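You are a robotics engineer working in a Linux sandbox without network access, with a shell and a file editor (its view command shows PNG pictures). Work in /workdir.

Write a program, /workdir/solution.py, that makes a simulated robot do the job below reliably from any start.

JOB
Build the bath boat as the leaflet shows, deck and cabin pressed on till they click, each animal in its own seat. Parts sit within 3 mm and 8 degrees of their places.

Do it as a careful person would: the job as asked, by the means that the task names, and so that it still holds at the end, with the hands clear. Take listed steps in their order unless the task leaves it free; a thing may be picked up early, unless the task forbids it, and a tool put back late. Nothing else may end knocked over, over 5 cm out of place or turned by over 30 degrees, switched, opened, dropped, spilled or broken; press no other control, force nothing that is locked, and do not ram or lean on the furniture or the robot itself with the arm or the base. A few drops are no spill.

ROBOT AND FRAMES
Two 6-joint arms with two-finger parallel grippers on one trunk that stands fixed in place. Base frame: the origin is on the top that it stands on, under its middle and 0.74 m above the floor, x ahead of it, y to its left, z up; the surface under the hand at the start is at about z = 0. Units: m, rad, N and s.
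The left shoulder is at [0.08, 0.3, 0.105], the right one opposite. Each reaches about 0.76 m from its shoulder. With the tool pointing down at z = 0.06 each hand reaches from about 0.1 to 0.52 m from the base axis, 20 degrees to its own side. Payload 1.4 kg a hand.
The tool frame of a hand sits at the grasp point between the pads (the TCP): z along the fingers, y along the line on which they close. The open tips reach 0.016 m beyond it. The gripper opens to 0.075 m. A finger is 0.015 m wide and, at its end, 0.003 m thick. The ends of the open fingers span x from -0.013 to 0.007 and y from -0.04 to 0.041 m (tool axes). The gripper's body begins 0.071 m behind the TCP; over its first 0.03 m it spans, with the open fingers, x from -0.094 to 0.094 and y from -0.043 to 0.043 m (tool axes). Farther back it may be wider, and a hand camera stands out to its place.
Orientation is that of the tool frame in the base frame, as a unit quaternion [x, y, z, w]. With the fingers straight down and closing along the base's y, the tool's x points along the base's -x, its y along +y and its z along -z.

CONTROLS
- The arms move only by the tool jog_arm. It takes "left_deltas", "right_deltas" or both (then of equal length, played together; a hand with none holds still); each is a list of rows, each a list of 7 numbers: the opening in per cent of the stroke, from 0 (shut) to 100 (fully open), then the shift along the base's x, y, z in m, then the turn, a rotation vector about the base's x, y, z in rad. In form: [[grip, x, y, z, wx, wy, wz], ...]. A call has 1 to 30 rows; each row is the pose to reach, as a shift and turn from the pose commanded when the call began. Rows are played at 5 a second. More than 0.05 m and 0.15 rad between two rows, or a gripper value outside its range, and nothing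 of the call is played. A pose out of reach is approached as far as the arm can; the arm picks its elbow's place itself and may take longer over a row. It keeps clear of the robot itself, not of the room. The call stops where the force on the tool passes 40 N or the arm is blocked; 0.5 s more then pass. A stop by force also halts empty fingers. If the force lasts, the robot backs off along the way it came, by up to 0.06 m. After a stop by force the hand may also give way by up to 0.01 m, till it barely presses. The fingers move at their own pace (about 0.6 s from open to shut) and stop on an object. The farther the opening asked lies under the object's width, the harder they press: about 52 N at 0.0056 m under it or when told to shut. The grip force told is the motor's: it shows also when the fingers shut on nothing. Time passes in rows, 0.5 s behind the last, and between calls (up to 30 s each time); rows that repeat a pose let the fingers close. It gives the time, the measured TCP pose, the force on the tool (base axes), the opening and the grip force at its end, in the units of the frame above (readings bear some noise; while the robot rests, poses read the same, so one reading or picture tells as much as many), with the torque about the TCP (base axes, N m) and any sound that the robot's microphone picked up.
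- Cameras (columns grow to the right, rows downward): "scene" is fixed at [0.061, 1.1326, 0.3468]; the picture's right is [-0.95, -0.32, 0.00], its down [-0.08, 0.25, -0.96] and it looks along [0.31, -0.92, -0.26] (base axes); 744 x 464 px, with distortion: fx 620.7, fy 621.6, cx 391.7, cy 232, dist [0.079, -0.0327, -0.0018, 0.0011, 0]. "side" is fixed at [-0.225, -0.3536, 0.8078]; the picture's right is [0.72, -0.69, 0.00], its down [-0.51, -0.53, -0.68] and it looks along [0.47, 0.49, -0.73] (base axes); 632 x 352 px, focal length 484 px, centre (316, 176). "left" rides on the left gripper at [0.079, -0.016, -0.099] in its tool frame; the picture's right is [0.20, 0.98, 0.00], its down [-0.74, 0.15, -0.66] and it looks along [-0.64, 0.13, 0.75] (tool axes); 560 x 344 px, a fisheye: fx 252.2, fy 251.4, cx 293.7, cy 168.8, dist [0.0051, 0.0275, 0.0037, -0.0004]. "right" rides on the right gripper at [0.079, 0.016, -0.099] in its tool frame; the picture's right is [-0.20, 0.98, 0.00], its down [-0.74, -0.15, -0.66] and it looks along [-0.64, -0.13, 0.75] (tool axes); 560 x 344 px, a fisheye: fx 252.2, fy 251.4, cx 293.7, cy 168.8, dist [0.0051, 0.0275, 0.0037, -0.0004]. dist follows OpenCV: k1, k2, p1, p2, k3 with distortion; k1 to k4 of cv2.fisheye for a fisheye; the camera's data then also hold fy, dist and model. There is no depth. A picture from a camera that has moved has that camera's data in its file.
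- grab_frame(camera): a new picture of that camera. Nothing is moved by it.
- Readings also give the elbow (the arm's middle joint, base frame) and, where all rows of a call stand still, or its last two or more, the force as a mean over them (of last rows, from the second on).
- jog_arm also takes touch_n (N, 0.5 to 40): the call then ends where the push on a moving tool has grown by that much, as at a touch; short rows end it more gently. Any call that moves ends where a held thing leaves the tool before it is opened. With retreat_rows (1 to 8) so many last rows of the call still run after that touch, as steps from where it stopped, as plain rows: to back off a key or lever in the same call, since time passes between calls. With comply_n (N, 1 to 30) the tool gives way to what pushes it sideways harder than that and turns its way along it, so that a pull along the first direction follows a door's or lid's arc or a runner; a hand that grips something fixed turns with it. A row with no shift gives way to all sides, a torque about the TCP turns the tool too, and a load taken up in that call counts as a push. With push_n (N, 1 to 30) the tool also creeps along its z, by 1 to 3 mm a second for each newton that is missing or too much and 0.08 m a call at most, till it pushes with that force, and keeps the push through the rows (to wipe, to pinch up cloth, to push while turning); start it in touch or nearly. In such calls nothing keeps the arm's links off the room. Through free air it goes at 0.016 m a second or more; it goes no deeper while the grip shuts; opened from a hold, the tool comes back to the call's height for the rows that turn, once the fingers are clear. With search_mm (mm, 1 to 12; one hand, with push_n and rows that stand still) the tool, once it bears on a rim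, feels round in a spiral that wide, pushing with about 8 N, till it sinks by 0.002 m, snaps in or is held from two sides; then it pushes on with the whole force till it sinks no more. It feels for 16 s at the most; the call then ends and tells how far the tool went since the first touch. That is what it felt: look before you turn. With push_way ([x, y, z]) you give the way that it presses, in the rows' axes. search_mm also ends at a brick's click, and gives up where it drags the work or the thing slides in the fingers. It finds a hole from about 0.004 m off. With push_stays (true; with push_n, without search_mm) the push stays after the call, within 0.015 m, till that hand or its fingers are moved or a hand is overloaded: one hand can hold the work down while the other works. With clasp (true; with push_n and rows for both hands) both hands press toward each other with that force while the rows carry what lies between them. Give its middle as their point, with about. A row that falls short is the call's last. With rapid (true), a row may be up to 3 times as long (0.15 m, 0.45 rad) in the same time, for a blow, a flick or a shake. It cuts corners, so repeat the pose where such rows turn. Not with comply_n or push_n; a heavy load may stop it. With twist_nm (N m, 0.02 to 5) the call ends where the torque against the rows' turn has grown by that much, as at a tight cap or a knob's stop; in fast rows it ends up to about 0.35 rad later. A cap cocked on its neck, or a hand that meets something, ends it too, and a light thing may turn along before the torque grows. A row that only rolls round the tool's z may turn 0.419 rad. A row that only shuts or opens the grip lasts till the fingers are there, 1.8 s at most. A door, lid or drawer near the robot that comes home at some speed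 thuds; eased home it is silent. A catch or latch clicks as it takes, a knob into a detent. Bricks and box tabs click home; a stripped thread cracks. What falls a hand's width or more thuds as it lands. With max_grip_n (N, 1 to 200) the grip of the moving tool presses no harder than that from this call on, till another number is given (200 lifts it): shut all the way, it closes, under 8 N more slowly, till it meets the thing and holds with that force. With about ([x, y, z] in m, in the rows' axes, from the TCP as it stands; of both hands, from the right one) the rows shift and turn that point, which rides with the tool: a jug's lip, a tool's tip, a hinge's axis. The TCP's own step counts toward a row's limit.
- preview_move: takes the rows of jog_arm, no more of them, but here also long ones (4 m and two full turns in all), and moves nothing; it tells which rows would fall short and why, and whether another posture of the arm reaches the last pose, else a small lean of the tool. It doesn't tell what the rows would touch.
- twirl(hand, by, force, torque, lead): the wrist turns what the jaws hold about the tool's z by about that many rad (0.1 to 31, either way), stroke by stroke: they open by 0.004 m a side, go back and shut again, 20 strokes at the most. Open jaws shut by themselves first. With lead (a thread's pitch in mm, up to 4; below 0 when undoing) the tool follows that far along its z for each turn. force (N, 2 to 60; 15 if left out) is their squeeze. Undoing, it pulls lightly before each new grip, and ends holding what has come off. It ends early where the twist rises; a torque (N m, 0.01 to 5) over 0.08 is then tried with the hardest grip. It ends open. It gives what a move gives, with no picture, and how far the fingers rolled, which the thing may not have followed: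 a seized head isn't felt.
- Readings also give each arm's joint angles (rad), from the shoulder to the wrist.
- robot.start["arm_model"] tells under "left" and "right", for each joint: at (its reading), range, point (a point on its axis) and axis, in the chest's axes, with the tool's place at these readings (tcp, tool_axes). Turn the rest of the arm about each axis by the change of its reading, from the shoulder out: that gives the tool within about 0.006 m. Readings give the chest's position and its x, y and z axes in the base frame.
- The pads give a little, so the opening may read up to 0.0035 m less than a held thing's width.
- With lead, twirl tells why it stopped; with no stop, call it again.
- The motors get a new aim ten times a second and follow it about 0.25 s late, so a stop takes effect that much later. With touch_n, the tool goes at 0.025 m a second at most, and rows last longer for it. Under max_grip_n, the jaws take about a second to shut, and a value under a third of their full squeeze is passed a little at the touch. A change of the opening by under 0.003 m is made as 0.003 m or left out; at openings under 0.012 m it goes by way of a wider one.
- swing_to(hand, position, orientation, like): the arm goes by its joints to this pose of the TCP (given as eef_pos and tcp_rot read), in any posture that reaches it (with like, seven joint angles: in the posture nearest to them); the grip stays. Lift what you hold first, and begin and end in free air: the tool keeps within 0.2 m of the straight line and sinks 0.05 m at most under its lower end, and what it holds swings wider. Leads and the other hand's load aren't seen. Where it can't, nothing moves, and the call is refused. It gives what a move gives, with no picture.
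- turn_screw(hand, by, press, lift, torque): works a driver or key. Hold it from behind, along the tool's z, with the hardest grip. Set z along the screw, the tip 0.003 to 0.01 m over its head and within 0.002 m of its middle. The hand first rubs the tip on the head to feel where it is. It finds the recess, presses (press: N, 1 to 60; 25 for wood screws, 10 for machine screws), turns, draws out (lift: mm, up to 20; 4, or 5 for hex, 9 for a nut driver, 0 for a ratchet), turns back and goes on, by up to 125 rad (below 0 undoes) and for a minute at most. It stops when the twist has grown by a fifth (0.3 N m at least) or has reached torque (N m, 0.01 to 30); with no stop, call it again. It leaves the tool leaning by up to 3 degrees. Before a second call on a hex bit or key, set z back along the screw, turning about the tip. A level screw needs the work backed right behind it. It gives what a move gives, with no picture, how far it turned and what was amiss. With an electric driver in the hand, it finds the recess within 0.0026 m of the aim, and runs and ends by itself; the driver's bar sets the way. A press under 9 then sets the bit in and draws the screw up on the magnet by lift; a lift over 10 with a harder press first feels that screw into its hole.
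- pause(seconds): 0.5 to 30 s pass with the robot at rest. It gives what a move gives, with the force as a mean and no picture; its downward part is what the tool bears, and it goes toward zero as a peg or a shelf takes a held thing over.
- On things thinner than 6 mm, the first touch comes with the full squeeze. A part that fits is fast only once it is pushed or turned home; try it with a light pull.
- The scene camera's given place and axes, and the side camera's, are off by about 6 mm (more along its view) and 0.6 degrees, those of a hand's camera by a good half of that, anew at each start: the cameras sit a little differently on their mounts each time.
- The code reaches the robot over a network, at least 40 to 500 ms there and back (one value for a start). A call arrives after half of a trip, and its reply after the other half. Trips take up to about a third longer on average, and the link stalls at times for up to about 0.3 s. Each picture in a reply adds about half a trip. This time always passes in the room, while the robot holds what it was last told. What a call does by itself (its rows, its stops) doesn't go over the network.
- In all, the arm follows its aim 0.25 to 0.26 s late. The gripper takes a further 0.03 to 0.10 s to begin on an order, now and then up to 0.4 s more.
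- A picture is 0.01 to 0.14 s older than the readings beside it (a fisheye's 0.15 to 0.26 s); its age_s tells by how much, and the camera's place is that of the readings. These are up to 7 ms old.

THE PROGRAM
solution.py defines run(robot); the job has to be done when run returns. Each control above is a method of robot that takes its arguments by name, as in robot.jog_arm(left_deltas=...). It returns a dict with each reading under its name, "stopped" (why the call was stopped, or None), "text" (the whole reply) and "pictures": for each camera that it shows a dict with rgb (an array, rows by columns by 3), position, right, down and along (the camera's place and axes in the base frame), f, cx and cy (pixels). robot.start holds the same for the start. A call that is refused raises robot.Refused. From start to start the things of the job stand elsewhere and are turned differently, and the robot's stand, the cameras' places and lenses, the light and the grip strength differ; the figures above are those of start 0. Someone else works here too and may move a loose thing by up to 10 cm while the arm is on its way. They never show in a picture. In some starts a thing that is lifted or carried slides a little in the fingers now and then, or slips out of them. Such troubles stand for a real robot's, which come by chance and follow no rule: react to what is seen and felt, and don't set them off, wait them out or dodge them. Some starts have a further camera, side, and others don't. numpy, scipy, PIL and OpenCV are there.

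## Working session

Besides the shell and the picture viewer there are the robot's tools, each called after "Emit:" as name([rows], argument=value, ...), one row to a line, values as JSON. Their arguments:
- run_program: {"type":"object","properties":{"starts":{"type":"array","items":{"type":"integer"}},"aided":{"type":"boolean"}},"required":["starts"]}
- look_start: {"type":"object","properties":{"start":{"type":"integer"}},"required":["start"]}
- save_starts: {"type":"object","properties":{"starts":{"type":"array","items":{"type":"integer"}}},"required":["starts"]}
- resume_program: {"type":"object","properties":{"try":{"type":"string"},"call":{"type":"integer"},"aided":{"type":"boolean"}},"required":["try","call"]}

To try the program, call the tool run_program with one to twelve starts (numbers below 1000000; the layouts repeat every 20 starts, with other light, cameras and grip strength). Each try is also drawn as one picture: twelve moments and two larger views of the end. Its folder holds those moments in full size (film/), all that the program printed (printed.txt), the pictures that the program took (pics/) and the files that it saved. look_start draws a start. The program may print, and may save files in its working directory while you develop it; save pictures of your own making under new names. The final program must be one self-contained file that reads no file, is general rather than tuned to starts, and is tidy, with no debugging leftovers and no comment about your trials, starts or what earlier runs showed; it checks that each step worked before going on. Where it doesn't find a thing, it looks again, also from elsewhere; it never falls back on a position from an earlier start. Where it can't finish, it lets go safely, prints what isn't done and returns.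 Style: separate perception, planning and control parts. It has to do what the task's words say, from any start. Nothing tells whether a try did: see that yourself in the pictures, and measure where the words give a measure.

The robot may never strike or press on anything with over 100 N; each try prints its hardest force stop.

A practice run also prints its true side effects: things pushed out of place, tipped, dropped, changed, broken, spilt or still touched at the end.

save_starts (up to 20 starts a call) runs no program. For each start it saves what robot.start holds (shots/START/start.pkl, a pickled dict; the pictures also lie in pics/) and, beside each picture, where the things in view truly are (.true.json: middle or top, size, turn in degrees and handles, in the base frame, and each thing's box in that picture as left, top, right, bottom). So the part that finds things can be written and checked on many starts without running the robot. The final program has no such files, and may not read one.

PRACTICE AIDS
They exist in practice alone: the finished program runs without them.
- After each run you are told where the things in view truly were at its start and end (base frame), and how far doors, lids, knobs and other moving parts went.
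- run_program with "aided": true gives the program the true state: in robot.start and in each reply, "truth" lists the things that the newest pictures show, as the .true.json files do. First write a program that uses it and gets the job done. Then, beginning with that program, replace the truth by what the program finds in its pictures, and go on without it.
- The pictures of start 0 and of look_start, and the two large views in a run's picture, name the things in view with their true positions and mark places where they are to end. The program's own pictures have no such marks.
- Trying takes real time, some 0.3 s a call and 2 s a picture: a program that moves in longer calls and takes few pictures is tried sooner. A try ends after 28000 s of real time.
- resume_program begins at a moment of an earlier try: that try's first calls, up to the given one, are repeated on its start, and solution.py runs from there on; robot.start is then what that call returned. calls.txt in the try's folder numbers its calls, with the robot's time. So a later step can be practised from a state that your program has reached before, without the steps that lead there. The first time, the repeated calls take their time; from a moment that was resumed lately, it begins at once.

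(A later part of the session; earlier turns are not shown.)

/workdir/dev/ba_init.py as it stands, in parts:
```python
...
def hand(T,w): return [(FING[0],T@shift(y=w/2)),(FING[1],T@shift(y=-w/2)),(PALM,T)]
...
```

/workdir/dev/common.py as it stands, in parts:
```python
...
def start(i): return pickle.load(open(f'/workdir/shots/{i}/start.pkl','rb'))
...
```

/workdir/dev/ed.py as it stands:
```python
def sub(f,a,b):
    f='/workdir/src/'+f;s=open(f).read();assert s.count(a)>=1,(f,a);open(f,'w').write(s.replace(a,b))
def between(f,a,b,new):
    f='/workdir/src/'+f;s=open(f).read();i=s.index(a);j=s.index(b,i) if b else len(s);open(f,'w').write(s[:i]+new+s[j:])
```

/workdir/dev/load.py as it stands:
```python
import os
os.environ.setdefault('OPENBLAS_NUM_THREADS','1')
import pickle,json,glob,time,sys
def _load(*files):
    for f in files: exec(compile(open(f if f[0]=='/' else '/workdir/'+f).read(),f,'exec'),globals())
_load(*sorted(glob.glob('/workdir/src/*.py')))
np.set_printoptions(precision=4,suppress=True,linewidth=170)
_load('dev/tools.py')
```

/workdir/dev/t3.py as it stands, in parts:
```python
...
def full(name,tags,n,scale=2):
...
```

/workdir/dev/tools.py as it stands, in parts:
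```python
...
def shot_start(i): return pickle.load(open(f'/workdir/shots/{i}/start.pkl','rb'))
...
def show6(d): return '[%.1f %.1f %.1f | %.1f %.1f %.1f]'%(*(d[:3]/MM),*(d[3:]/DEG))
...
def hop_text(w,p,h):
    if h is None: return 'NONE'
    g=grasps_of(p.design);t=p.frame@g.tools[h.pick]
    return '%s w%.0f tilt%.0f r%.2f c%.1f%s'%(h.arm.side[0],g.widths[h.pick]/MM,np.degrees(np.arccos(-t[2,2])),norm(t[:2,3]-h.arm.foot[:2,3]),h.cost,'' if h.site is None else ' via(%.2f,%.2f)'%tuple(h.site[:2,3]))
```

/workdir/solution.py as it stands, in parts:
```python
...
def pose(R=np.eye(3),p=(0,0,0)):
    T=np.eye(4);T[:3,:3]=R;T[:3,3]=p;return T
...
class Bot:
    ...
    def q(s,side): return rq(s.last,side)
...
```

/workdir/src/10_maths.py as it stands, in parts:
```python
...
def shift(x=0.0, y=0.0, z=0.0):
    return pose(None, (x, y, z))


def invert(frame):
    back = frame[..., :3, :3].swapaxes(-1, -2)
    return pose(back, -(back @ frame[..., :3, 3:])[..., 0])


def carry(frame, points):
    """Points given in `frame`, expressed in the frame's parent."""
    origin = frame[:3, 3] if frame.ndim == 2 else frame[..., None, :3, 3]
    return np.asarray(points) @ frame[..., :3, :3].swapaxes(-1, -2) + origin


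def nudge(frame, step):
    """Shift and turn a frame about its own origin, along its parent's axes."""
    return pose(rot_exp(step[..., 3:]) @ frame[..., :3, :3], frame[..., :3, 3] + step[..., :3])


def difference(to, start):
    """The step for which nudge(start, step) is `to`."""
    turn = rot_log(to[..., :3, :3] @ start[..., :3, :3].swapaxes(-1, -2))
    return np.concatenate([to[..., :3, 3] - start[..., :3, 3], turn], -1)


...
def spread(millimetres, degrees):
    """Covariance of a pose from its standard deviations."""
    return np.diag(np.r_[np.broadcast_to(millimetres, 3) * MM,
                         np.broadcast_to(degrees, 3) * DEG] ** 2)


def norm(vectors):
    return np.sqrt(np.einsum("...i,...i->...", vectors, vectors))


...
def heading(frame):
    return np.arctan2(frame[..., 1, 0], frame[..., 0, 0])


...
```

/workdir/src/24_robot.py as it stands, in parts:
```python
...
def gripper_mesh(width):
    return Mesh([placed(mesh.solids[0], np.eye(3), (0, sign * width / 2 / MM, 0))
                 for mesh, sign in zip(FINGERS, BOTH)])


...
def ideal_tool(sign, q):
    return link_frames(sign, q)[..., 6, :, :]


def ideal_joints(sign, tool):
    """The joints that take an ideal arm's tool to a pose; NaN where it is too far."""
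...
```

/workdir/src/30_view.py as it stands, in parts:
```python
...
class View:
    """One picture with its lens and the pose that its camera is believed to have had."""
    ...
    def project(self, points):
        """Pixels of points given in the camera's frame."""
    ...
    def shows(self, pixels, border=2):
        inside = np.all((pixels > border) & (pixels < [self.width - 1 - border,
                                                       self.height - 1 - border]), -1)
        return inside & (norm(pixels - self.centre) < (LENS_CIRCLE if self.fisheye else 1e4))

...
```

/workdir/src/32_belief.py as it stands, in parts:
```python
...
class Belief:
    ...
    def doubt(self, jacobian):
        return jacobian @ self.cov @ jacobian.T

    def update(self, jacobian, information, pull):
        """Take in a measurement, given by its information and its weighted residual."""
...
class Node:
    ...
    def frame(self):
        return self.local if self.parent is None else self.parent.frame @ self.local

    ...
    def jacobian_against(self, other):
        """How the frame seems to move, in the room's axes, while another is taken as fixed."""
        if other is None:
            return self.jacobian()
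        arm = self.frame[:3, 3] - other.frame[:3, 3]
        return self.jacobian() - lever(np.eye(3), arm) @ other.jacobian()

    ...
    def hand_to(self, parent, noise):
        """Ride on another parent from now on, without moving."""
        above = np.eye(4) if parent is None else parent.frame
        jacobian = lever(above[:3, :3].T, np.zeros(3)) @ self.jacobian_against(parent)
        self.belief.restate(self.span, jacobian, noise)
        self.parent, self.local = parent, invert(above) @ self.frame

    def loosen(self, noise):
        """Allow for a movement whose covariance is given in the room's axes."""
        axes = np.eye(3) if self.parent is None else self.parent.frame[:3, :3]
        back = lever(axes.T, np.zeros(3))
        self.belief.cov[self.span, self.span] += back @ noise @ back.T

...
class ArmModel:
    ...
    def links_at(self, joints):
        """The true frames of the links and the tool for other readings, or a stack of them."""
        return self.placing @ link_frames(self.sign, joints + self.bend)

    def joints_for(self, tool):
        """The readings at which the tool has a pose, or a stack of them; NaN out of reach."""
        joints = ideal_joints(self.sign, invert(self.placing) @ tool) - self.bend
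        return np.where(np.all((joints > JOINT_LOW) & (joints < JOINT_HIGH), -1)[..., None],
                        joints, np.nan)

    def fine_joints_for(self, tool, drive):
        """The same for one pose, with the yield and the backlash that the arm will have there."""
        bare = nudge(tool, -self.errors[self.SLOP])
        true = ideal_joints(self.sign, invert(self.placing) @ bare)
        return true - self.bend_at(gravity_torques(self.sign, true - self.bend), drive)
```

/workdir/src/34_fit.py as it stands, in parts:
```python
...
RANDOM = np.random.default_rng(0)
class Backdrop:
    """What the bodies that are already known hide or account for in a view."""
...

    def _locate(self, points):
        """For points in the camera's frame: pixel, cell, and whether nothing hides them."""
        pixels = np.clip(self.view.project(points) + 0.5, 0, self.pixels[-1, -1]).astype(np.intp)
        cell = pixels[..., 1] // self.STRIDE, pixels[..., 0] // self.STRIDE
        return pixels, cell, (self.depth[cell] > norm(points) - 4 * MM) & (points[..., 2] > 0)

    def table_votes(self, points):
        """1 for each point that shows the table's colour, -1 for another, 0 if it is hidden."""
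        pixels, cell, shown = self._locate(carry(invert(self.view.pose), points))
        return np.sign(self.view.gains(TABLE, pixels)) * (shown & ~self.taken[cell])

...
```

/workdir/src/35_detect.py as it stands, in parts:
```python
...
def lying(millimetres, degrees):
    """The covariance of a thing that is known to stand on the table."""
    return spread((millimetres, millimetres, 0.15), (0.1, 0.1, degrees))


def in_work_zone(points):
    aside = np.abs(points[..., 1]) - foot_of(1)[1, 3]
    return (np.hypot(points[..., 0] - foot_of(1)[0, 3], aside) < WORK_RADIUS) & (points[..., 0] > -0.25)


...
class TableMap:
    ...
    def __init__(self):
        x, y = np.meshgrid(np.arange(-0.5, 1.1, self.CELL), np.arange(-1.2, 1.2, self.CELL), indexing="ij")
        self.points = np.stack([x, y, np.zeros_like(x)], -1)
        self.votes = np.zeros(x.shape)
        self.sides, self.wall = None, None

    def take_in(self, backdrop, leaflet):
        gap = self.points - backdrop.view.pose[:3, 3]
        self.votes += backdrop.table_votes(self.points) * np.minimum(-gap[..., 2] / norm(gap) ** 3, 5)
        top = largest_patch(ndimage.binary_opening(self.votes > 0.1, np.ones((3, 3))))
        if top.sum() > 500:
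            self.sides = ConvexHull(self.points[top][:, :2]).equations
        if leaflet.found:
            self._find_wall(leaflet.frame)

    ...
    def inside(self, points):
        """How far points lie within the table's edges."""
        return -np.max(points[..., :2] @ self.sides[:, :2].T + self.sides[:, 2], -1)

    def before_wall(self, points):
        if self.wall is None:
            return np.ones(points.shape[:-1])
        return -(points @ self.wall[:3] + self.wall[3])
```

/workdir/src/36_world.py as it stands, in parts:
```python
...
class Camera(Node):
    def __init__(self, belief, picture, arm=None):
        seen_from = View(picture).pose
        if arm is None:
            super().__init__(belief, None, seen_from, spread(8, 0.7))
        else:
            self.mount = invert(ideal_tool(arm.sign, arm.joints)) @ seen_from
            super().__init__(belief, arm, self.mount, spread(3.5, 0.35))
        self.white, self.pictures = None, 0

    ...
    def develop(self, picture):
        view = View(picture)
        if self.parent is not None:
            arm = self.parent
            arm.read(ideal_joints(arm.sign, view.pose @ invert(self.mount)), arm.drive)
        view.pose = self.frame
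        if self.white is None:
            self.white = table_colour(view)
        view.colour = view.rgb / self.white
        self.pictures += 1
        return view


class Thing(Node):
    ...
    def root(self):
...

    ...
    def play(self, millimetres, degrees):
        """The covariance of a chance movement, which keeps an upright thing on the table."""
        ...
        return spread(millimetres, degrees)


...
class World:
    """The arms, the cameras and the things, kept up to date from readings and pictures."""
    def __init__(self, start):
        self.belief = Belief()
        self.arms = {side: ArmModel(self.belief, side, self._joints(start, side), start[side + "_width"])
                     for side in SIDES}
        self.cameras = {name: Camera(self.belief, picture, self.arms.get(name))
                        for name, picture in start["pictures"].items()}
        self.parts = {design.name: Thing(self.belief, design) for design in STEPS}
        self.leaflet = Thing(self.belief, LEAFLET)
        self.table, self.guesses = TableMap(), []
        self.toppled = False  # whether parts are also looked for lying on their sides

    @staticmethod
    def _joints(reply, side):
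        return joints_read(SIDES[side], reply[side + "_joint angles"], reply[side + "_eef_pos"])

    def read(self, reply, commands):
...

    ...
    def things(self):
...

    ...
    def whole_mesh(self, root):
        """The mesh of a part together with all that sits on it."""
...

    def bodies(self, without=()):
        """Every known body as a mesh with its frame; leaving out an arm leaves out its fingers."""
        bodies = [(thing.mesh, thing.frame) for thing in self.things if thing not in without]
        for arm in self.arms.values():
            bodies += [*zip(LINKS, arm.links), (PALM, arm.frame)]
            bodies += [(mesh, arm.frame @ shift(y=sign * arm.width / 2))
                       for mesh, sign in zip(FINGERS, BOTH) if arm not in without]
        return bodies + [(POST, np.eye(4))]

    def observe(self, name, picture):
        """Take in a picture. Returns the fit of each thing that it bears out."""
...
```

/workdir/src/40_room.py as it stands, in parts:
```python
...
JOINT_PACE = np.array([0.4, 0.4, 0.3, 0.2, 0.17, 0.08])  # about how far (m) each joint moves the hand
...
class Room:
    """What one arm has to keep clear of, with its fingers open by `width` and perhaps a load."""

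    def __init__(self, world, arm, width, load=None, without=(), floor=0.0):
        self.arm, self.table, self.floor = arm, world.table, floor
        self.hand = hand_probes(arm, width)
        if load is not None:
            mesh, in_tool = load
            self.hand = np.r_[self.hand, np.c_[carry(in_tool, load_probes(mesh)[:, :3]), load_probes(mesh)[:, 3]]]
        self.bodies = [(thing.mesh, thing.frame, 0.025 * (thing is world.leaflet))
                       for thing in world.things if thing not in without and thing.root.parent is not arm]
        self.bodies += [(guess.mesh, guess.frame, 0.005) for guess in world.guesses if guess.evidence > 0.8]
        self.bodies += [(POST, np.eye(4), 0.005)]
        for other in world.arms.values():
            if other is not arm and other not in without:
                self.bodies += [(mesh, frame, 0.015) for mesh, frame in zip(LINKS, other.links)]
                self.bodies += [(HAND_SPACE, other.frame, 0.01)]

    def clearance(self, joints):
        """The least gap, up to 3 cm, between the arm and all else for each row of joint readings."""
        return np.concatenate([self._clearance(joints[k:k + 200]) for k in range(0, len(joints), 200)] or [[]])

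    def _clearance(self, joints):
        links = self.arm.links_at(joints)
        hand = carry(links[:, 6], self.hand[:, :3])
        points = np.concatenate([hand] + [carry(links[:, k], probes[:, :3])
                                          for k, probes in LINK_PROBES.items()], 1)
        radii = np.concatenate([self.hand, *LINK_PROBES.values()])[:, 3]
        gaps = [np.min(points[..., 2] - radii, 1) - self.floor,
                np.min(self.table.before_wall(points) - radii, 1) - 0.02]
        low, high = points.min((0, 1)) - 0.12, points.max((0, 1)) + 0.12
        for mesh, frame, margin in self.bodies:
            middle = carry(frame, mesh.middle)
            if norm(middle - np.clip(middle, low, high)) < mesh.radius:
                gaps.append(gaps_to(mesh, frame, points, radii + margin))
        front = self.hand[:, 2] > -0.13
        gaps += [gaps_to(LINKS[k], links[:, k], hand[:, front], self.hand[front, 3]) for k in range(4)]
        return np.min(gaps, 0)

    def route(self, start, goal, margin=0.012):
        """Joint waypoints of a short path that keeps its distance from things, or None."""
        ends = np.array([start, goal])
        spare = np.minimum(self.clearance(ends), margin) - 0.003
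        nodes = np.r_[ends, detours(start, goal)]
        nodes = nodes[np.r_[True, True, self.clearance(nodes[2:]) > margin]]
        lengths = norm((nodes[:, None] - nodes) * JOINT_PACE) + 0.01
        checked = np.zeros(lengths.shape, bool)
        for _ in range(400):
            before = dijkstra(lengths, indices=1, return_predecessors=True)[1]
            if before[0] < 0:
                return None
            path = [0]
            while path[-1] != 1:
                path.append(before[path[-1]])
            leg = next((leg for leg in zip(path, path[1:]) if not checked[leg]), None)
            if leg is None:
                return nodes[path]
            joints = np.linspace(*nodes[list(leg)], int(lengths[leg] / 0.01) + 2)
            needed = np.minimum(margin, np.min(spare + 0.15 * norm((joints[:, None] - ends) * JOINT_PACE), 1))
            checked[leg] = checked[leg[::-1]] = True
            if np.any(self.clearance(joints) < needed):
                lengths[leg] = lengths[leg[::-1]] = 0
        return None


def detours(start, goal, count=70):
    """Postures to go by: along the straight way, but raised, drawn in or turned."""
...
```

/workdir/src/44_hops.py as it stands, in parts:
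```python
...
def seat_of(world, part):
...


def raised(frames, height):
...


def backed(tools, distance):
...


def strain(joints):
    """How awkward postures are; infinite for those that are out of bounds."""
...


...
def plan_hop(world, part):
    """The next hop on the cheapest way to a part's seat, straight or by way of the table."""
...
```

```bash
cd /workdir/dev; python3 - <<'EOF'
from ed import *
sub('40_room.py','''without=(), floor=0.0):
        self.arm, self.table, self.floor = arm, world.table, floor''','''without=()):
        self.arm, self.table = arm, world.table''')
sub('40_room.py','''np.min(points[..., 2] - radii, 1) - self.floor,
                np''','''np.min(points[..., 2] - radii, 1), np''')
sub('40_room.py','''    def route(self, start, goal, margin=0.012):
        """Joint waypoints of a short path that keeps its distance from things, or None."""
        ends = np.array([start, goal])
        spare = np.minimum(self.clearance(ends), margin) - 0.003
        nodes = np.r_[ends, detours(start, goal)]
        nodes = nodes[np.r_[True, True, self.clearance(nodes[2:]) > margin]]
''','''    def heights(self, joints):
        tools = self.arm.links_at(joints)[:, 6]
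        return np.min(tools[:, 2, :3] @ self.hand[:, :3].T, 1) + tools[:, 2, 3]

    def route(self, start, goal, floor, margin):
        """Waypoints of a short path that keeps away from things and soon gets above `floor`, or None."""
        ends = np.array([start, goal])
        gaps, heights = np.minimum(self.clearance(ends), margin) - 0.003, self.heights(ends) - 0.01

        def passable(joints):
            away = norm((joints[:, None] - ends) * JOINT_PACE)
            return ((self.heights(joints) > np.minimum(floor, np.min(heights + 0.4 * away, 1)))
                    & (self.clearance(joints) > np.minimum(margin, np.min(gaps + 0.15 * away, 1))))

        nodes = np.r_[ends, detours(start, goal)]
        nodes = nodes[passable(nodes)]
''')
between('40_room.py','            joints = np.linspace(*nodes[list(leg)]','        return None\n\n\ndef detours','''            checked[leg] = checked[leg[::-1]] = True
            if not passable(np.linspace(*nodes[list(leg)], int(lengths[leg] / 0.01) + 2)).all():
                lengths[leg] = lengths[leg[::-1]] = 0
''')
sub('36_world.py','self.white, self.pictures = None, 0','self.white, self.pictures, self.view = None, 0, None')
sub('36_world.py','''        view = View(picture)
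        if self.parent is not None:
            arm = self.parent
            arm.read''','''        self.view = view = View(picture)
        if self.parent is not None:
            arm = self.parent
            arm.read''')
EOF
cd ../src; cat > 46_scout.py <<'EOF'
# ======================================================================================
# Planning: where to look and where to wait
# ======================================================================================

SAFE_HEIGHT = 0.1  # a hand above this clears every loose part, known or not


def random_postures(count, low, high):
    """Joints with the bearing, shoulder, elbow, outward lean, side lean and roll within bounds."""
    joints = RANDOM.uniform(low, high, (count, 6))
    joints[:, 3] = np.pi - joints[:, 1] - joints[:, 2] - joints[:, 3]
    joints[:, 4] += np.pi / 2
    return joints[np.isfinite(strain(joints))]


def in_the_clear(world, arm, joints):
    """Whether postures are fit to stay in: high enough, over the table and away from all things."""
    room = Room.as_it_is(world, arm)
    over_table = world.table.inside(arm.links_at(joints)[:, 6, :3, 3]) > 0
    return (room.heights(joints) > SAFE_HEIGHT) & over_table & (room.clearance(joints) > 0.02)


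def waiting_postures(world, arm):
    """Folded postures, those that leave the other arm most room first."""
    joints = random_postures(300, (-2.0, -0.6, 1.7, 0, -0.1, -0.3), (2.0, -0.2, 2.3, 0.5, 0.1, 0.3))
    joints = joints[in_the_clear(world, arm, joints)]
    places = arm.links_at(joints)[:, 3:, :3, 3]
    inward = np.max(-arm.sign * places[..., 1], 1) + 0.15 * np.max(places[..., 0], 1)
    return joints[np.argsort(inward + 0.1 * norm((joints - arm.joints) * JOINT_PACE))]


class Scout:
    """Keeps track of the ground that is still to be looked over, and chooses viewpoints."""

    def __init__(self, world):
        self.world = world
        x, y = np.meshgrid(np.arange(-0.24, 0.85, 0.03), np.arange(-1.05, 1.06, 0.03))
        spots = np.c_[x.ravel(), y.ravel(), np.full(x.size, 0.015)]
        self.spots = spots[in_work_zone(spots)]
        self.need = np.ones(len(self.spots))

    def renew(self, around=None):
        """Make all ground worth another look, most of all around a point."""
        self.need = np.ones(len(self.spots))
        if around is not None:
            self.need += 12 * np.exp(-norm((self.spots - around)[:, :2]) / 0.08)

    def note(self, look):
        sharpness = self._sharpness(look.view, carry(invert(look.view.pose), self.spots))
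        if self.world.missing:
            shown = Backdrop(look.view, self.world.bodies()).shows(self.spots)
            self.need *= 1 - 0.75 * sharpness * np.where(shown, 1, 0.3)

    @staticmethod
    def _sharpness(view, points):
        """How well points in a camera's frame would show, from 0 to 1."""
        scale = view.focal[0] / np.maximum(norm(points), 0.01) * MM
        return view.shows(view.project(points), 25) * (points[..., 2] > 0) * np.clip(2 * scale - 0.7, 0, 1)

    def next_views(self):
        """Views of the ground that most needs it, and of the unsure sightings of missing parts."""
        world = self.world
        likely = (world.table.inside(self.spots) > -0.06) & (world.table.before_wall(self.spots) > 0)
        wanted = [world.whole_mesh(part) for part in world.missing]
        guesses = [guess.frame[:3, 3] for guess in world.guesses if guess.mesh in wanted]
        return self.views_of(np.concatenate([self.spots[likely], np.reshape(guesses, (-1, 3))]),
                             np.r_[self.need[likely], np.full(len(guesses), 25)])

    def views_of(self, points, weights, arms=None):
        """Arms with postures from which weighted points show well, each with its worth, best first."""
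        views = []
        for arm in arms or [arm for arm in self.world.arms.values() if arm.held is None]:
            camera = self.world.cameras[arm.side]
            joints = random_postures(1500, (-2.4, -0.5, 0.7, -0.2, -0.5, -1.8), (2.4, 0.9, 2.2, 0.8, 0.5, 1.8))
            tools = arm.links_at(joints)[:, 6]
            level = np.abs(tools[:, 2, 3] - SAFE_HEIGHT - 0.08) < 0.06
            joints, seen = joints[level], carry(invert(tools[level] @ camera.local), points)
            fingers = Backdrop(camera.view, [(gripper_mesh(STROKE), camera.view.pose @ invert(camera.local))])
            worth = (self._sharpness(camera.view, seen) * fingers.locate(seen)[2]) @ weights
            worth = worth / (1 + 0.6 * norm((joints - arm.joints) * JOINT_PACE))
            best = np.argsort(-worth)[:60]
            views += [(worth[k], arm, joints[k]) for k in best[in_the_clear(self.world, arm, joints[best])]]
        return sorted(views, key=lambda view: -view[0])
EOF
cat > 50_driver.py <<'EOF'
# ======================================================================================
# Control: the motors
# ======================================================================================


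class Setback(Exception):
    """Something didn't go as planned; the step is taken up again from what is then seen."""


class Driver:
    """Moves the arms through joint readings, commanding each joint ahead by its friction."""

    LAG = np.array([7, 17, 13, 10, 13, 12]) / 1000
    RUN_UP = 0.012  # how far (rad) a joint must move for it to stop where it is expected to

    def __init__(self, robot, world):
        self.robot, self.world = robot, world
        self.commands = {side: arm.joints for side, arm in world.arms.items()}
        self.grips = dict.fromkeys(SIDES, 100.0)
        self.ways = {side: np.zeros(6) for side in SIDES}
        self.leads = {side: np.array([-self.LAG, self.LAG]) for side in SIDES}
        self.reply = robot.start

    def look(self, camera):
        return self.world.observe(camera, self.robot.grab_frame(camera=camera)["pictures"][camera])

    def send(self, arm, commands, **options):
        """Play joint commands. Returns why the arm stopped early, or None."""
        rows = [self.commands[arm.side]]
        for command in commands:
            rows += list(self._steps(arm.sign, rows[-1], command))
        for begin in range(1, len(rows), 20):
            tools = ideal_tool(arm.sign, np.array(rows[begin - 1:begin + 20]))
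            deltas = np.c_[np.full(len(tools) - 1, self.grips[arm.side]), difference(tools[1:], tools[0])]
            self.reply = self.robot.jog_arm(**{arm.side + "_deltas": deltas.tolist()}, **options)
            self.commands[arm.side] = rows[begin + len(deltas) - 1]
            if self.reply["stopped"]:
                self.commands[arm.side] = World.joints_in(self.reply, arm.side)
            self.world.read(self.reply, self.commands)
            if self.reply["stopped"]:
                return self.reply["stopped"]
        return None

    @staticmethod
    def _steps(sign, start, end):
        for count in itertools.count(2):
            rows = np.linspace(start, end, count)
            tools = ideal_tool(sign, rows)
            steps = difference(tools[1:], tools[:-1])
            if norm(steps[:, :3]).max() < 0.042 and norm(steps[:, 3:]).max() < 0.125:
                return rows[1:]

    def lead(self, arm, rows):
        """The commands at which the joints pass through rows of readings."""
        ways, commands = self.ways[arm.side], []
        for step, row in zip(np.diff(rows, axis=0, prepend=arm.joints[None]), rows):
            ways[:] = np.where(np.abs(step) > 1e-4, np.sign(step), ways)
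            commands.append(row + np.where(ways > 0, *self.leads[arm.side][::-1]) * np.abs(ways))
        return commands

    def follow(self, arm, rows):
        """Move through free air."""
        if np.isnan(rows).any():
            raise Setback("a pose is out of reach")
        stopped = self.send(arm, self.lead(arm, np.r_[rows, rows[-1:]]))
        if stopped:
            raise Setback(f"the {arm.side} arm stopped: {stopped}")

    def travel(self, arm, goal, floor):
        """Go to a posture round all that is in the way."""
        room = Room.as_it_is(self.world, arm)
        for margin in (0.02, 0.012, 0.006):
            route = room.route(arm.joints, goal, floor * margin / 0.02, margin)
            if route is not None:
                legs = [np.linspace(a, b, int(norm((b - a) * JOINT_PACE) / 0.05) + 2)[1:]
                        for a, b in zip(route, route[1:])]
                return self.follow(arm, np.concatenate(legs))
        raise Setback(f"the {arm.side} arm finds no way")

    def line(self, arm, start, end, shares):
        """The readings that take the tool along a straight line."""
        ways = np.sign(arm.joints_for(end) - arm.joints_for(start))
        tools = nudge(start, np.outer(shares, difference(end, start)))
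        return np.array([arm.fine_joints_for(tool, ways) for tool in tools])

    def approach(self, arm, start, end):
        """Go to `start`, then ease along a line to `end` with every joint running the same way."""
        count = int(norm(end[:3, 3] - start[:3, 3]) / 0.012) + 6
        shares = 1 - np.linspace(1, 0, count) ** 2
        rows = self.line(arm, start, end, shares)
        stroke = rows[-1] - rows[0]
        ways = np.where(stroke < 0, -1, 1)
        rows -= np.outer((1 - shares) ** 1.5, ways * np.maximum(self.RUN_UP - np.abs(stroke), 0))
        self.follow(arm, np.r_[rows[:1], rows[:1] + (rows[1] - rows[0]) * 0.05, rows[1:]])
        missed = np.clip(rows[-1] - arm.joints, -0.015, 0.015)
        self.leads[arm.side][(ways > 0).astype(int), np.arange(6)] += 0.7 * missed

    def glide(self, arm, end, pace=0.008):
        """Move the tool in a straight line from where it is."""
        count = int(norm(end[:3, 3] - arm.frame[:3, 3]) / pace) + 2
        self.follow(arm, self.line(arm, arm.frame, end, np.r_[0.02, np.linspace(0, 1, count)[1:]]))

    def set_fingers(self, arm, width):
        self.grips[arm.side] = float(np.clip(100 * width / STROKE, 0, 100))
        self.send(arm, [self.commands[arm.side]])
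EOF
cd ../dev; python3 - <<'EOF'
from ed import *
sub('36_world.py','self._joints(','self.joints_in(')
sub('36_world.py','def _joints(','def joints_in(')
sub('34_fit.py','_locate(','locate(')
sub('34_fit.py','''    def table_votes(''','''    def shows(self, points):
        return self.locate(carry(invert(self.view.pose), points))[2]

    def table_votes(''')
sub('40_room.py','''    def clearance(self, joints):''','''    @classmethod
    def as_it_is(cls, world, arm):
        return cls(world, arm, arm.width, arm.held and (world.whole_mesh(arm.held), arm.held.local))

    def clearance(self, joints):''')
EOF
ls /workdir/runs/006_start8 /workdir/runs/006_start8/pics | head -30; head -5 /workdir/runs/006_start8/calls.txt | cut -c1-300
```

```text
/workdir/runs/006_start8:
calls.txt
film
film.png
log.pkl
pics
printed.txt
solution.py

/workdir/runs/006_start8/pics:
000_left.json
000_left.png
000_right.json
000_right.png
000_scene.json
000_scene.png
000_side.json
000_side.png
006_left.json
006_left.png
009_left.json
009_left.png
012_left.json
012_left.png
016_left.json
016_left.png
019_left.json
019_left.png
025_left.json
025_left.png
1 1.4 s jog_arm
2 3.9 s jog_arm
3 4.9 s jog_arm
4 5.7 s jog_arm
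5 5.8 s grab_frame
```

```bash
cd /workdir/dev; python3 - <<'EOF'
from ed import *
sub('35_detect.py','''        self.sides, self.wall = None, None
''','''        self.known = np.array([(x, 0.33 * sign) for x in (0, 0.3) for sign in BOTH])  # the robot stands on it
        self.sides, self.wall = ConvexHull(self.known).equations, None
''')
sub('35_detect.py','''        if top.sum() > 500:
            self.sides = ConvexHull(self.points[top][:, :2]).equations
''','''        self.sides = ConvexHull(np.r_[self.points[top][:, :2], self.known]).equations
''')
sub('35_detect.py','for x in (0, 0.3) for','for x in (0.03, 0.1) for')
EOF
cd ../src; cat > 52_skills.py <<'EOF'
# ======================================================================================
# Control: looking, picking and placing
# ======================================================================================


class Worker:
    """The skills of the two hands, each checked by their cameras."""

    def __init__(self, robot):
        self.world = World(robot.start)
        self.driver, self.scout = Driver(robot, self.world), Scout(self.world)
        for name, picture in sorted(robot.start["pictures"].items(), key=lambda item: item[0] in SIDES):
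            self.scout.note(self.world.observe(name, picture))

    def look(self, arm):
        look = self.driver.look(arm.side)
        self.scout.note(look)
        return look

    def visit(self, views):
        """Take a picture from the best of the views that can be got to."""
        for _, arm, joints in views[:6]:
            try:
                self.driver.travel(arm, joints, SAFE_HEIGHT)
            except Setback:
                continue
            return self.look(arm)
        return None

    def survey(self, wanted, most=30):
        """Look over the table until the wanted parts are found or nothing is left to see."""
        for _ in range(most):
            if all(part.found for part in wanted):
                return
            views = self.scout.next_views()
            if not views or views[0][0] < 4 or self.visit(views) is None:
                return

    def make_way(self, arm):
        """Fold the other arm away."""
        other = next(other for other in self.world.arms.values() if other is not arm)
        if other.joints[1] > -0.1 or np.min(other.sign * other.links[3:, 1, 3]) < 0.22:
            for joints in waiting_postures(self.world, other)[:5]:
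                try:
                    return self.driver.travel(other, joints, SAFE_HEIGHT)
                except Setback:
                    continue

    def reach(self, arm, tool, floor):
        joints = arm.joints_for(tool)
        if np.isnan(joints).any():
            raise Setback("a pose is out of reach")
        self.driver.travel(arm, joints, floor)

    def pick(self, part, hop):
        arm, driver, grasps = hop.arm, self.driver, grasps_of(part.design)
        grasp, width, standoff = (column[hop.pick] for column in (grasps.tools, grasps.widths, grasps.standoffs))
        self.make_way(arm)
        driver.set_fingers(arm, width + PICK_SLACK)
        self.reach(arm, backed(part.frame @ grasp, standoff), TALLEST_PART + 0.01)
        if part not in self.look(arm).fits:
            raise Setback(f"the {part.name} isn't where it was")
        for back in (standoff, 0.012, 0.012):
            driver.approach(arm, backed(part.frame @ grasp, back), part.frame @ grasp)
            self.look(arm)
            error = difference(part.frame @ grasp, arm.frame)
            print("  pick error", show6(error))
            if norm(error[:3]) < 1.5 * MM and norm(error[3:]) < 2 * DEG:
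                break
        driver.set_fingers(arm, 0)
        print("  width", arm.width, width, driver.reply[arm.side + "_grip_force"])
        if abs(arm.width - width + 1 * MM) > 3 * MM:
            raise Setback(f"the fingers missed the {part.name}")
        part.loosen(part.play(1.5, 2))
        self.look(arm)
        part.hand_to(arm, spread(0.3, 0.7))
        arm.held = part
        print("  in hand", show6(difference(invert(part.local), grasp)))
        driver.glide(arm, raised(arm.frame, LIFT))
        self.look(arm)
        print("  in hand", show6(difference(invert(part.local), grasp)))

    def let_go(self, arm, width, standoff):
        arm.held.hand_to(None, spread(0.3, 0.5))
        arm.held = None
        self.driver.set_fingers(arm, width)
        self.driver.glide(arm, backed(arm.frame, standoff))

    def put_down(self, part, hop):
        arm, driver, grasps = hop.arm, self.driver, grasps_of(part.design)
        site = hop.site @ grasps.tools[hop.place] @ invert(grasps.tools[hop.pick])
        self.reach(arm, raised(site, LIFT) @ invert(part.local), 0)
        self.look(arm)
        driver.approach(arm, raised(site, LIFT) @ invert(part.local), raised(site, -0.5 * MM) @ invert(part.local))
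        self.look(arm)
        print("  put", show6(difference(part.frame, site)))
        self.let_go(arm, grasps.widths[hop.pick] + PICK_SLACK, grasps.standoffs[hop.pick])
        part.put(None, pose(rot_z(heading(part.frame)), part.frame[:3, 3] * [1, 1, 0]), lying(2, 3))
        self.look(arm)

    def seat(self, part, hop):
        arm, driver, world, grasps = hop.arm, self.driver, self.world, grasps_of(part.design)
        turn = grasps.tools[hop.place] @ invert(grasps.tools[hop.pick])
        entry, base = part.design.entry * MM, world.parts[part.design.base]

        def tool_at(height):
            return seat_of(world, part) @ shift(z=height) @ turn @ invert(part.local)

        def offset():
            return difference(invert(seat_of(world, part)) @ part.frame, turn)

        self.reach(arm, tool_at(entry + LIFT), 0)
        self.look(arm)
        for _ in range(5):
            driver.approach(arm, tool_at(entry + LIFT), tool_at(entry + 2 * MM))
            self.look(arm)
            print("  hover", show6(offset()), show6(np.sqrt(np.diag(world.belief.doubt(part.jacobian_against(base))))),
                  driver.reply[arm.side + "_wrist_force"])
            if norm(offset()[:2]) < 0.5 * MM and norm(offset()[3:]) < 0.8 * DEG:
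                break
        for height in (entry / 2, 0, -3 * MM, -8 * MM, -14 * MM)[:5 if part.design.clicks else 3]:
            rows = driver.line(arm, arm.frame, tool_at(height), np.linspace(0, 1, 5)[1:])
            stopped = driver.send(arm, driver.lead(arm, np.r_[rows, rows[-1:], rows[-1:]]))
            part.loosen(spread(0.2, 0.3))
            base.root.loosen(base.root.play(0.5, 0.3))
            self.look(arm)
            print("  down", round(height / MM, 1), show6(offset()), driver.reply[arm.side + "_mean force"], stopped,
                  [line for line in driver.reply["text"].splitlines() if not line.startswith(("left", "right", "chest", "time"))])
        self.let_go(arm, max(grasps.widths[hop.pick] + RELEASE_SLACK, 0.013), grasps.standoffs[hop.pick])
        part.hand_to(base, spread(0.7, 1))
        self.look(arm)
        print("  seated", show6(offset()))
EOF
cat > 60_job.py <<'EOF'
def run(robot):
    worker = Worker(robot)
    world = worker.world
    worker.survey(world.parts.values())
    for design in STEPS[1:]:
        part = world.parts[design.name]
        for attempt in range(4):
            try:
                worker.survey([part, world.parts["hull"]])
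                hop = plan_hop(world, part)
                print(design.name, hop_text(world, part, hop))
                worker.pick(part, hop)
                if hop.site is None:
                    worker.seat(part, hop)
                    break
                worker.put_down(part, hop)
            except Setback as setback:
                print("SETBACK", setback)
                if hop.arm.held:
                    return
                hop.arm.joints[1] > 0 and worker.driver.glide(hop.arm, backed(hop.arm.frame, 0.03))
                worker.driver.set_fingers(hop.arm, STROKE)
                worker.scout.renew(part.frame[:3, 3])
EOF
cd ../dev; cat > snap.py <<'EOF'
import pickle, io, time, sys, os
def _named():
    d={'D:'+x.name:x for x in STEPS+[LEAFLET]}
    d.update({'M:'+x.name:x.mesh for x in STEPS+[LEAFLET]})
    return d
class _P(pickle.Pickler):
    names={id(v):k for k,v in _named().items()}
    def persistent_id(s,o):
        if isinstance(o,View): return 'V'
        if isinstance(o,type) and o.__name__ in globals() and globals()[o.__name__] is o and o.__module__==World.__module__: return 'C:'+o.__name__
        return s.names.get(id(o))
class _U(pickle.Unpickler):
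    def persistent_load(s,k):
        return None if k=='V' else globals()[k[2:]] if k[0]=='C' else _named()[k]
def snap_dumps(o):
    b=io.BytesIO();_P(b).dump(o);return __import__('zlib').compress(b.getvalue(),1)
def snap_loads(b): return _U(io.BytesIO(__import__('zlib').decompress(b))).load()
EOF
cat > debug.py <<'EOF'
np.set_printoptions(precision=4,suppress=True,linewidth=170)
class _Log:
    def __init__(s,robot):
        s._r=robot;s.start=robot.start;s.Refused=robot.Refused;s.n=0;s.truth=None;s.log=[];s.t=0
    def __getattr__(s,name):
        def call(**kw):
            r=getattr(s._r,name)(**kw);s.n+=1;s.truth=r.get('truth',s.truth);s.t=r.get('time_s',s.t)
            s.log.append((s.n,name,kw,{k:v for k,v in r.items() if k!='pictures'}));return r
        return call
_observe=World.observe
def _obs(w,name,pic):
    os.makedirs('snap',exist_ok=True)
    votes=w.table.points;w.table.points=None
    open('snap/%03d_%s.pkl'%(LOG.n,name),'wb').write(snap_dumps((w,name,{k:v for k,v in pic.items() if k!='rgb'},LOG.truth)));w.table.points=votes
    miss=set(w.missing);t=time.process_time();k=_observe(w,name,pic)
    print('    #%d %s t%.0f %.1fs fits:%s%s%s%s'%(LOG.n,name[0],LOG.t,time.process_time()-t,','.join('%s%d'%(x.name.split()[-1][:3],f.support*10) for x,f in k.fits.items()),
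        ' DENIED '+','.join(x.name for x in k.denied) if k.denied else '',' NEW '+','.join(x.name for x in miss-set(w.missing)) if miss-set(w.missing) else '',
        ' LOST '+','.join(x.name for x in set(w.missing)-miss) if set(w.missing)-miss else ''),flush=True)
    return k
World.observe=_obs
_run=run
def run(robot):
    global LOG
    LOG=_Log(robot)
    try: _run(LOG)
    finally:
        pickle.dump(LOG.log,open('log.pkl','wb'));print('cpu',time.process_time(),'calls',LOG.n)
EOF
cat > build.py <<'EOF'
import glob,sys
src='\n\n'.join(open(f).read().strip('\n')+'\n' for f in sorted(glob.glob('/workdir/src/*.py')))
if 'final' not in sys.argv:
    src="import os\nos.environ.setdefault('OPENBLAS_NUM_THREADS','1')\n"+src+'\n'+''.join(open('/workdir/dev/'+f).read() for f in ['tools.py','snap.py']+[a for a in sys.argv[1:]]+['debug.py'])
open('/workdir/solution.py','w').write(src);print(len(src.splitlines()),'lines')
EOF
sed -i "s#_load('dev/tools.py')#_load('dev/tools.py','dev/snap.py')#" load.py
cat > fake.py <<'EOF'
# kinematic stand-in that only checks the program for plain errors (pictures stay those of the start)
import sys,os,pickle,numpy as np
os.makedirs('/tmp/fake',exist_ok=True);os.chdir('/tmp/fake');sys.path.insert(0,'/workdir')
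import solution as S
class R:
    class Refused(Exception): pass
    def __init__(s):
        s.start=S.shot_start(int(sys.argv[1]));s.q={k:np.delete(s.start[k+'_joint angles'],2) for k in S.SIDES};s.n=0
    def jog_arm(s,**kw):
        r=dict(s.start);r['stopped']=None
        for k,sg in S.SIDES.items():
            if k+'_deltas' in kw: s.q[k]=S.ideal_joints(sg,S.nudge(S.ideal_tool(sg,s.q[k]),np.array(kw[k+'_deltas'][-1][1:])))
            r[k+'_joint angles']=np.insert(s.q[k],2,0);r[k+'_eef_pos']=S.ideal_tool(sg,s.q[k])[:3,3]
        print('jog',[(k,len(v)) for k,v in kw.items()],s.q);return r
    def grab_frame(s,camera):
        s.n+=1
        if s.n>2: sys.exit()
        return s.start
S.run(R())
EOF
python3 build.py; time python3 fake.py 13
```

```text
2521 lines
    #0 s t0 6.1s fits:lea4
    #0 s t0 1.7s fits:lea5
    #0 r t0 1.6s fits:lio6 NEW lion
    #0 l t0 2.5s fits:lio6,hul4,dec5,whe5,fun5,mas6,fun6 NEW mast,deck,fore funnel,hull,wheel,aft funnel
jog [('left_deltas', 6)] {'left': array([0.1877, 0.0552, 1.8166, 1.277 , 1.3163, 0.6716]), 'right': array([0.007, 0.45 , 1.283, 1.422, 1.56 , 0.014])}
    #2 l t0 1.7s fits:hul4,dec5,whe5,mas6,fun6,lio6,fun6
jog [('left_deltas', 20)] {'left': array([ 0.7102,  0.0206,  1.7923,  1.4712,  1.8369, -0.3844]), 'right': array([0.007, 0.45 , 1.283, 1.422, 1.56 , 0.014])}
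jog [('left_deltas', 1)] {'left': array([ 0.7102,  0.0206,  1.7923,  1.4712,  1.8369, -0.3844]), 'right': array([0.007, 0.45 , 1.283, 1.422, 1.56 , 0.014])}
    #5 l t0 1.2s fits:hul4,dec5,whe5,mas6,fun6,lio6,fun6
jog [('left_deltas', 19)] {'left': array([ 0.3876, -0.3777,  2.1402,  1.3463,  1.6846,  0.4287]), 'right': array([0.007, 0.45 , 1.283, 1.422, 1.56 , 0.014])}
cpu 21.882833454 calls 6
real	0m21.118s
user	0m20.952s
sys	0m1.108s
```

Emit:
run_program(starts=[18], aided=true)

```text
start 18: the program ran to its end; ended at 789 s after 442 calls; force stops 0; side effects: none; picture: runs/010_start18/film.png
truly, at the start (base frame, m): boat hull middle [0.318, 0.15, 0.02], turned -91.0 degrees; ballast weight middle [0.301, -0.037, 0.008], turned 45.0 degrees; paddle wheel middle [0.146, 0.153, 0.022], turned -24.0 degrees; wheel hood middle [0.256, -0.267, 0.008], turned -89.0 degrees; cabin roof middle [0.323, 0.626, 0.012], turned 154.0 degrees; boat funnel middle [0.43, 0.096, 0.017], turned 149.0 degrees; boat funnel middle [0.189, 0.046, 0.017], turned -128.0 degrees; flag mast middle [0.423, -0.018, 0.034], turned -107.0 degrees; toy lifebuoy middle [0.146, 0.581, 0.005], turned 36.0 degrees; toy lion middle [0.474, 0.201, 0.026], turned -146.0 degrees; toy giraffe middle [0.153, -0.134, 0.035], turned 144.0 degrees; toy fox middle [0.106, -0.035, 0.027], turned -49.0 degrees; boat deck middle [0.349, 0.44, 0.013], turned -24.0 degrees; boat cabin middle [0.42, -0.19, 0.017], turned -48.0 degrees; boat leaflet middle [0.61, 0.125, 0.133], turned -91.0 degrees
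truly, at the end (base frame, m): boat hull middle [0.319, 0.152, 0.02], turned -90.0 degrees; ballast weight middle [0.318, 0.142, 0.012], turned 90.0 degrees; paddle wheel middle [0.317, 0.259, 0.03], turned -90.0 degrees; wheel hood middle [0.318, 0.26, 0.054], turned -89.0 degrees; cabin roof middle [0.319, 0.191, 0.087], turned 90.0 degrees; boat funnel middle [0.319, 0.17, 0.104], turned 151.0 degrees; boat funnel middle [0.319, 0.214, 0.104], turned -49.0 degrees; flag mast middle [0.417, -0.027, 0.034], turned -142.0 degrees; toy lifebuoy middle [0.321, 0.046, 0.051], turned -80.0 degrees; toy lion middle [0.32, 0.089, 0.072], turned -90.0 degrees; toy giraffe middle [0.341, 0.128, 0.081], turned -88.0 degrees; toy fox middle [0.298, 0.128, 0.074], turned -87.0 degrees; boat deck middle [0.319, 0.153, 0.049], turned -89.0 degrees; boat cabin middle [0.319, 0.191, 0.064], turned 90.0 degrees; boat leaflet middle [0.61, 0.125, 0.133], turned -91.0 degrees
[0.5 0.2 7.4 | -0.3 -0.2 -0.2] [0.2 0.2 0.2 | 0.2 0.3 0.5] [0.5, -0.3, 1.1]
    #403 l t726 0.3s fits:dec3,roo5,hoo6,cab7,fun6,lio6,fun6,lif6,gir3,mas7,lea4
  hover [0.7 -1.0 7.6 | -0.3 0.0 -0.0] [0.2 0.1 0.2 | 0.1 0.2 0.4] [-1.1, -0.6, 1.5]
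    #405 l t729 0.4s fits:dec3,roo5,hoo6,cab7,fun6,lio6,fun6,lif6,gir3,mas7
  hover [0.4 -0.6 6.9 | -0.1 0.1 0.1] [0.2 0.1 0.2 | 0.1 0.2 0.4] [0.8, -0.3, 1.5]
    #407 l t732 0.4s fits:dec3,roo5,hoo6,cab7,fun6,lio6,fun6,lif6,gir3,mas7,lea4
  hover [-0.1 -0.8 7.2 | -0.2 0.1 -0.1] [0.2 0.1 0.2 | 0.1 0.2 0.4] [0.3, 0.3, 1.4]
    #409 l t735 0.4s fits:dec3,roo5,hoo6,cab7,fun6,lio6,fun6,lif6,gir3,mas7,lea4
  hover [1.5 -0.8 8.4 | -0.1 0.0 0.2] [0.2 0.1 0.2 | 0.1 0.2 0.4] [1.0, 0.0, 1.4]
    #411 l t738 0.4s fits:dec3,roo5,hoo6,cab7,fun6,lio5,fun6,lif6,gir3,mas7
  down 3.4 [-0.2 0.7 2.9 | 0.1 0.0 -0.0] [0.18, -0.64, 1.31] None []
    #413 l t741 0.3s fits:dec4,roo5,hoo6,cab7,fun6,lio5,fun6,lif6,gir3,mas8,lea4
  down 0.0 [0.3 0.5 0.9 | 0.1 -0.1 0.1] [0.71, 0.15, 2.55] None []
    #415 l t744 0.4s fits:dec4,roo5,hoo6,cab7,fun6,lio5,fun6,lif6,gir3,mas8,lea4
  down -3.0 [0.3 0.6 0.9 | 0.2 -0.1 -0.2] [1.26, -0.73, 6.07] None []
    #418 l t750 0.3s fits:dec4,roo4,hoo6,gir5,lio6,fun5,fun5,cab6,lif5,mas7
  seated [0.4 0.2 0.3 | -0.8 -0.1 2.2]
fox l w24 tilt0 r0.34 c0.4
    #421 l t757 0.2s fits:hul5,lif5,fox5,mas7
    #423 l t761 0.1s fits:fox6,mas7
  pick error [-0.1 0.8 -1.2 | 0.3 0.1 -0.3]
  width 0.0223 0.023600000000000003 57.4
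    #425 l t762 0.2s fits:fox6,mas7
  in hand [0.6 -0.5 0.5 | -0.2 -0.3 2.6]
    #427 l t765 0.1s fits:fox6,mas8
  in hand [0.7 -0.5 0.4 | -0.2 0.1 2.9]
    #429 l t768 0.6s fits:roo4,dec6,gir4,fun3,fun7,fox4,mas7,lea7
    #431 l t771 0.2s fits:roo4,fun3,gir4,fun7,fox4,mas7
  hover [0.3 -0.4 7.8 | -0.3 -0.1 -0.5] [0.2 0.2 0.3 | 0.3 0.2 0.7] [0.4, 0.7, 1.5]
    #433 l t774 0.2s fits:roo4,fun3,gir5,fun7,fox4,mas7
  hover [-0.3 0.1 7.5 | -0.0 0.1 -0.1] [0.2 0.2 0.3 | 0.2 0.2 0.6] [1.4, 0.2, 0.1]
    #435 l t777 0.6s fits:roo4,fun4,gir4,fun7,mas7 DENIED fox
  down 3.4 [-0.6 -0.1 2.8 | 0.1 0.1 0.0] [0.9, 0.8, 1.33] None []
    #437 l t780 0.3s fits:roo4,fun4,gir4,fun7,mas7 DENIED fox
  down 0.0 [-0.5 0.2 0.9 | 0.2 0.2 -0.1] [0.84, 1.0, 2.69] None []
    #439 l t783 0.2s fits:roo4,fun4,gir4,fun7,fox4,mas7
  down -3.0 [-0.6 0.5 0.8 | 0.2 0.3 0.1] [-0.3, -0.94, 5.64] None []
    #442 l t788 0.3s fits:roo3,dec6,gir4,fox4,fun3,lio5,fun7,mas7,lea8
  seated [-0.8 0.4 1.1 | -0.1 0.4 2.1]
cpu 127.278768456 calls 442
```

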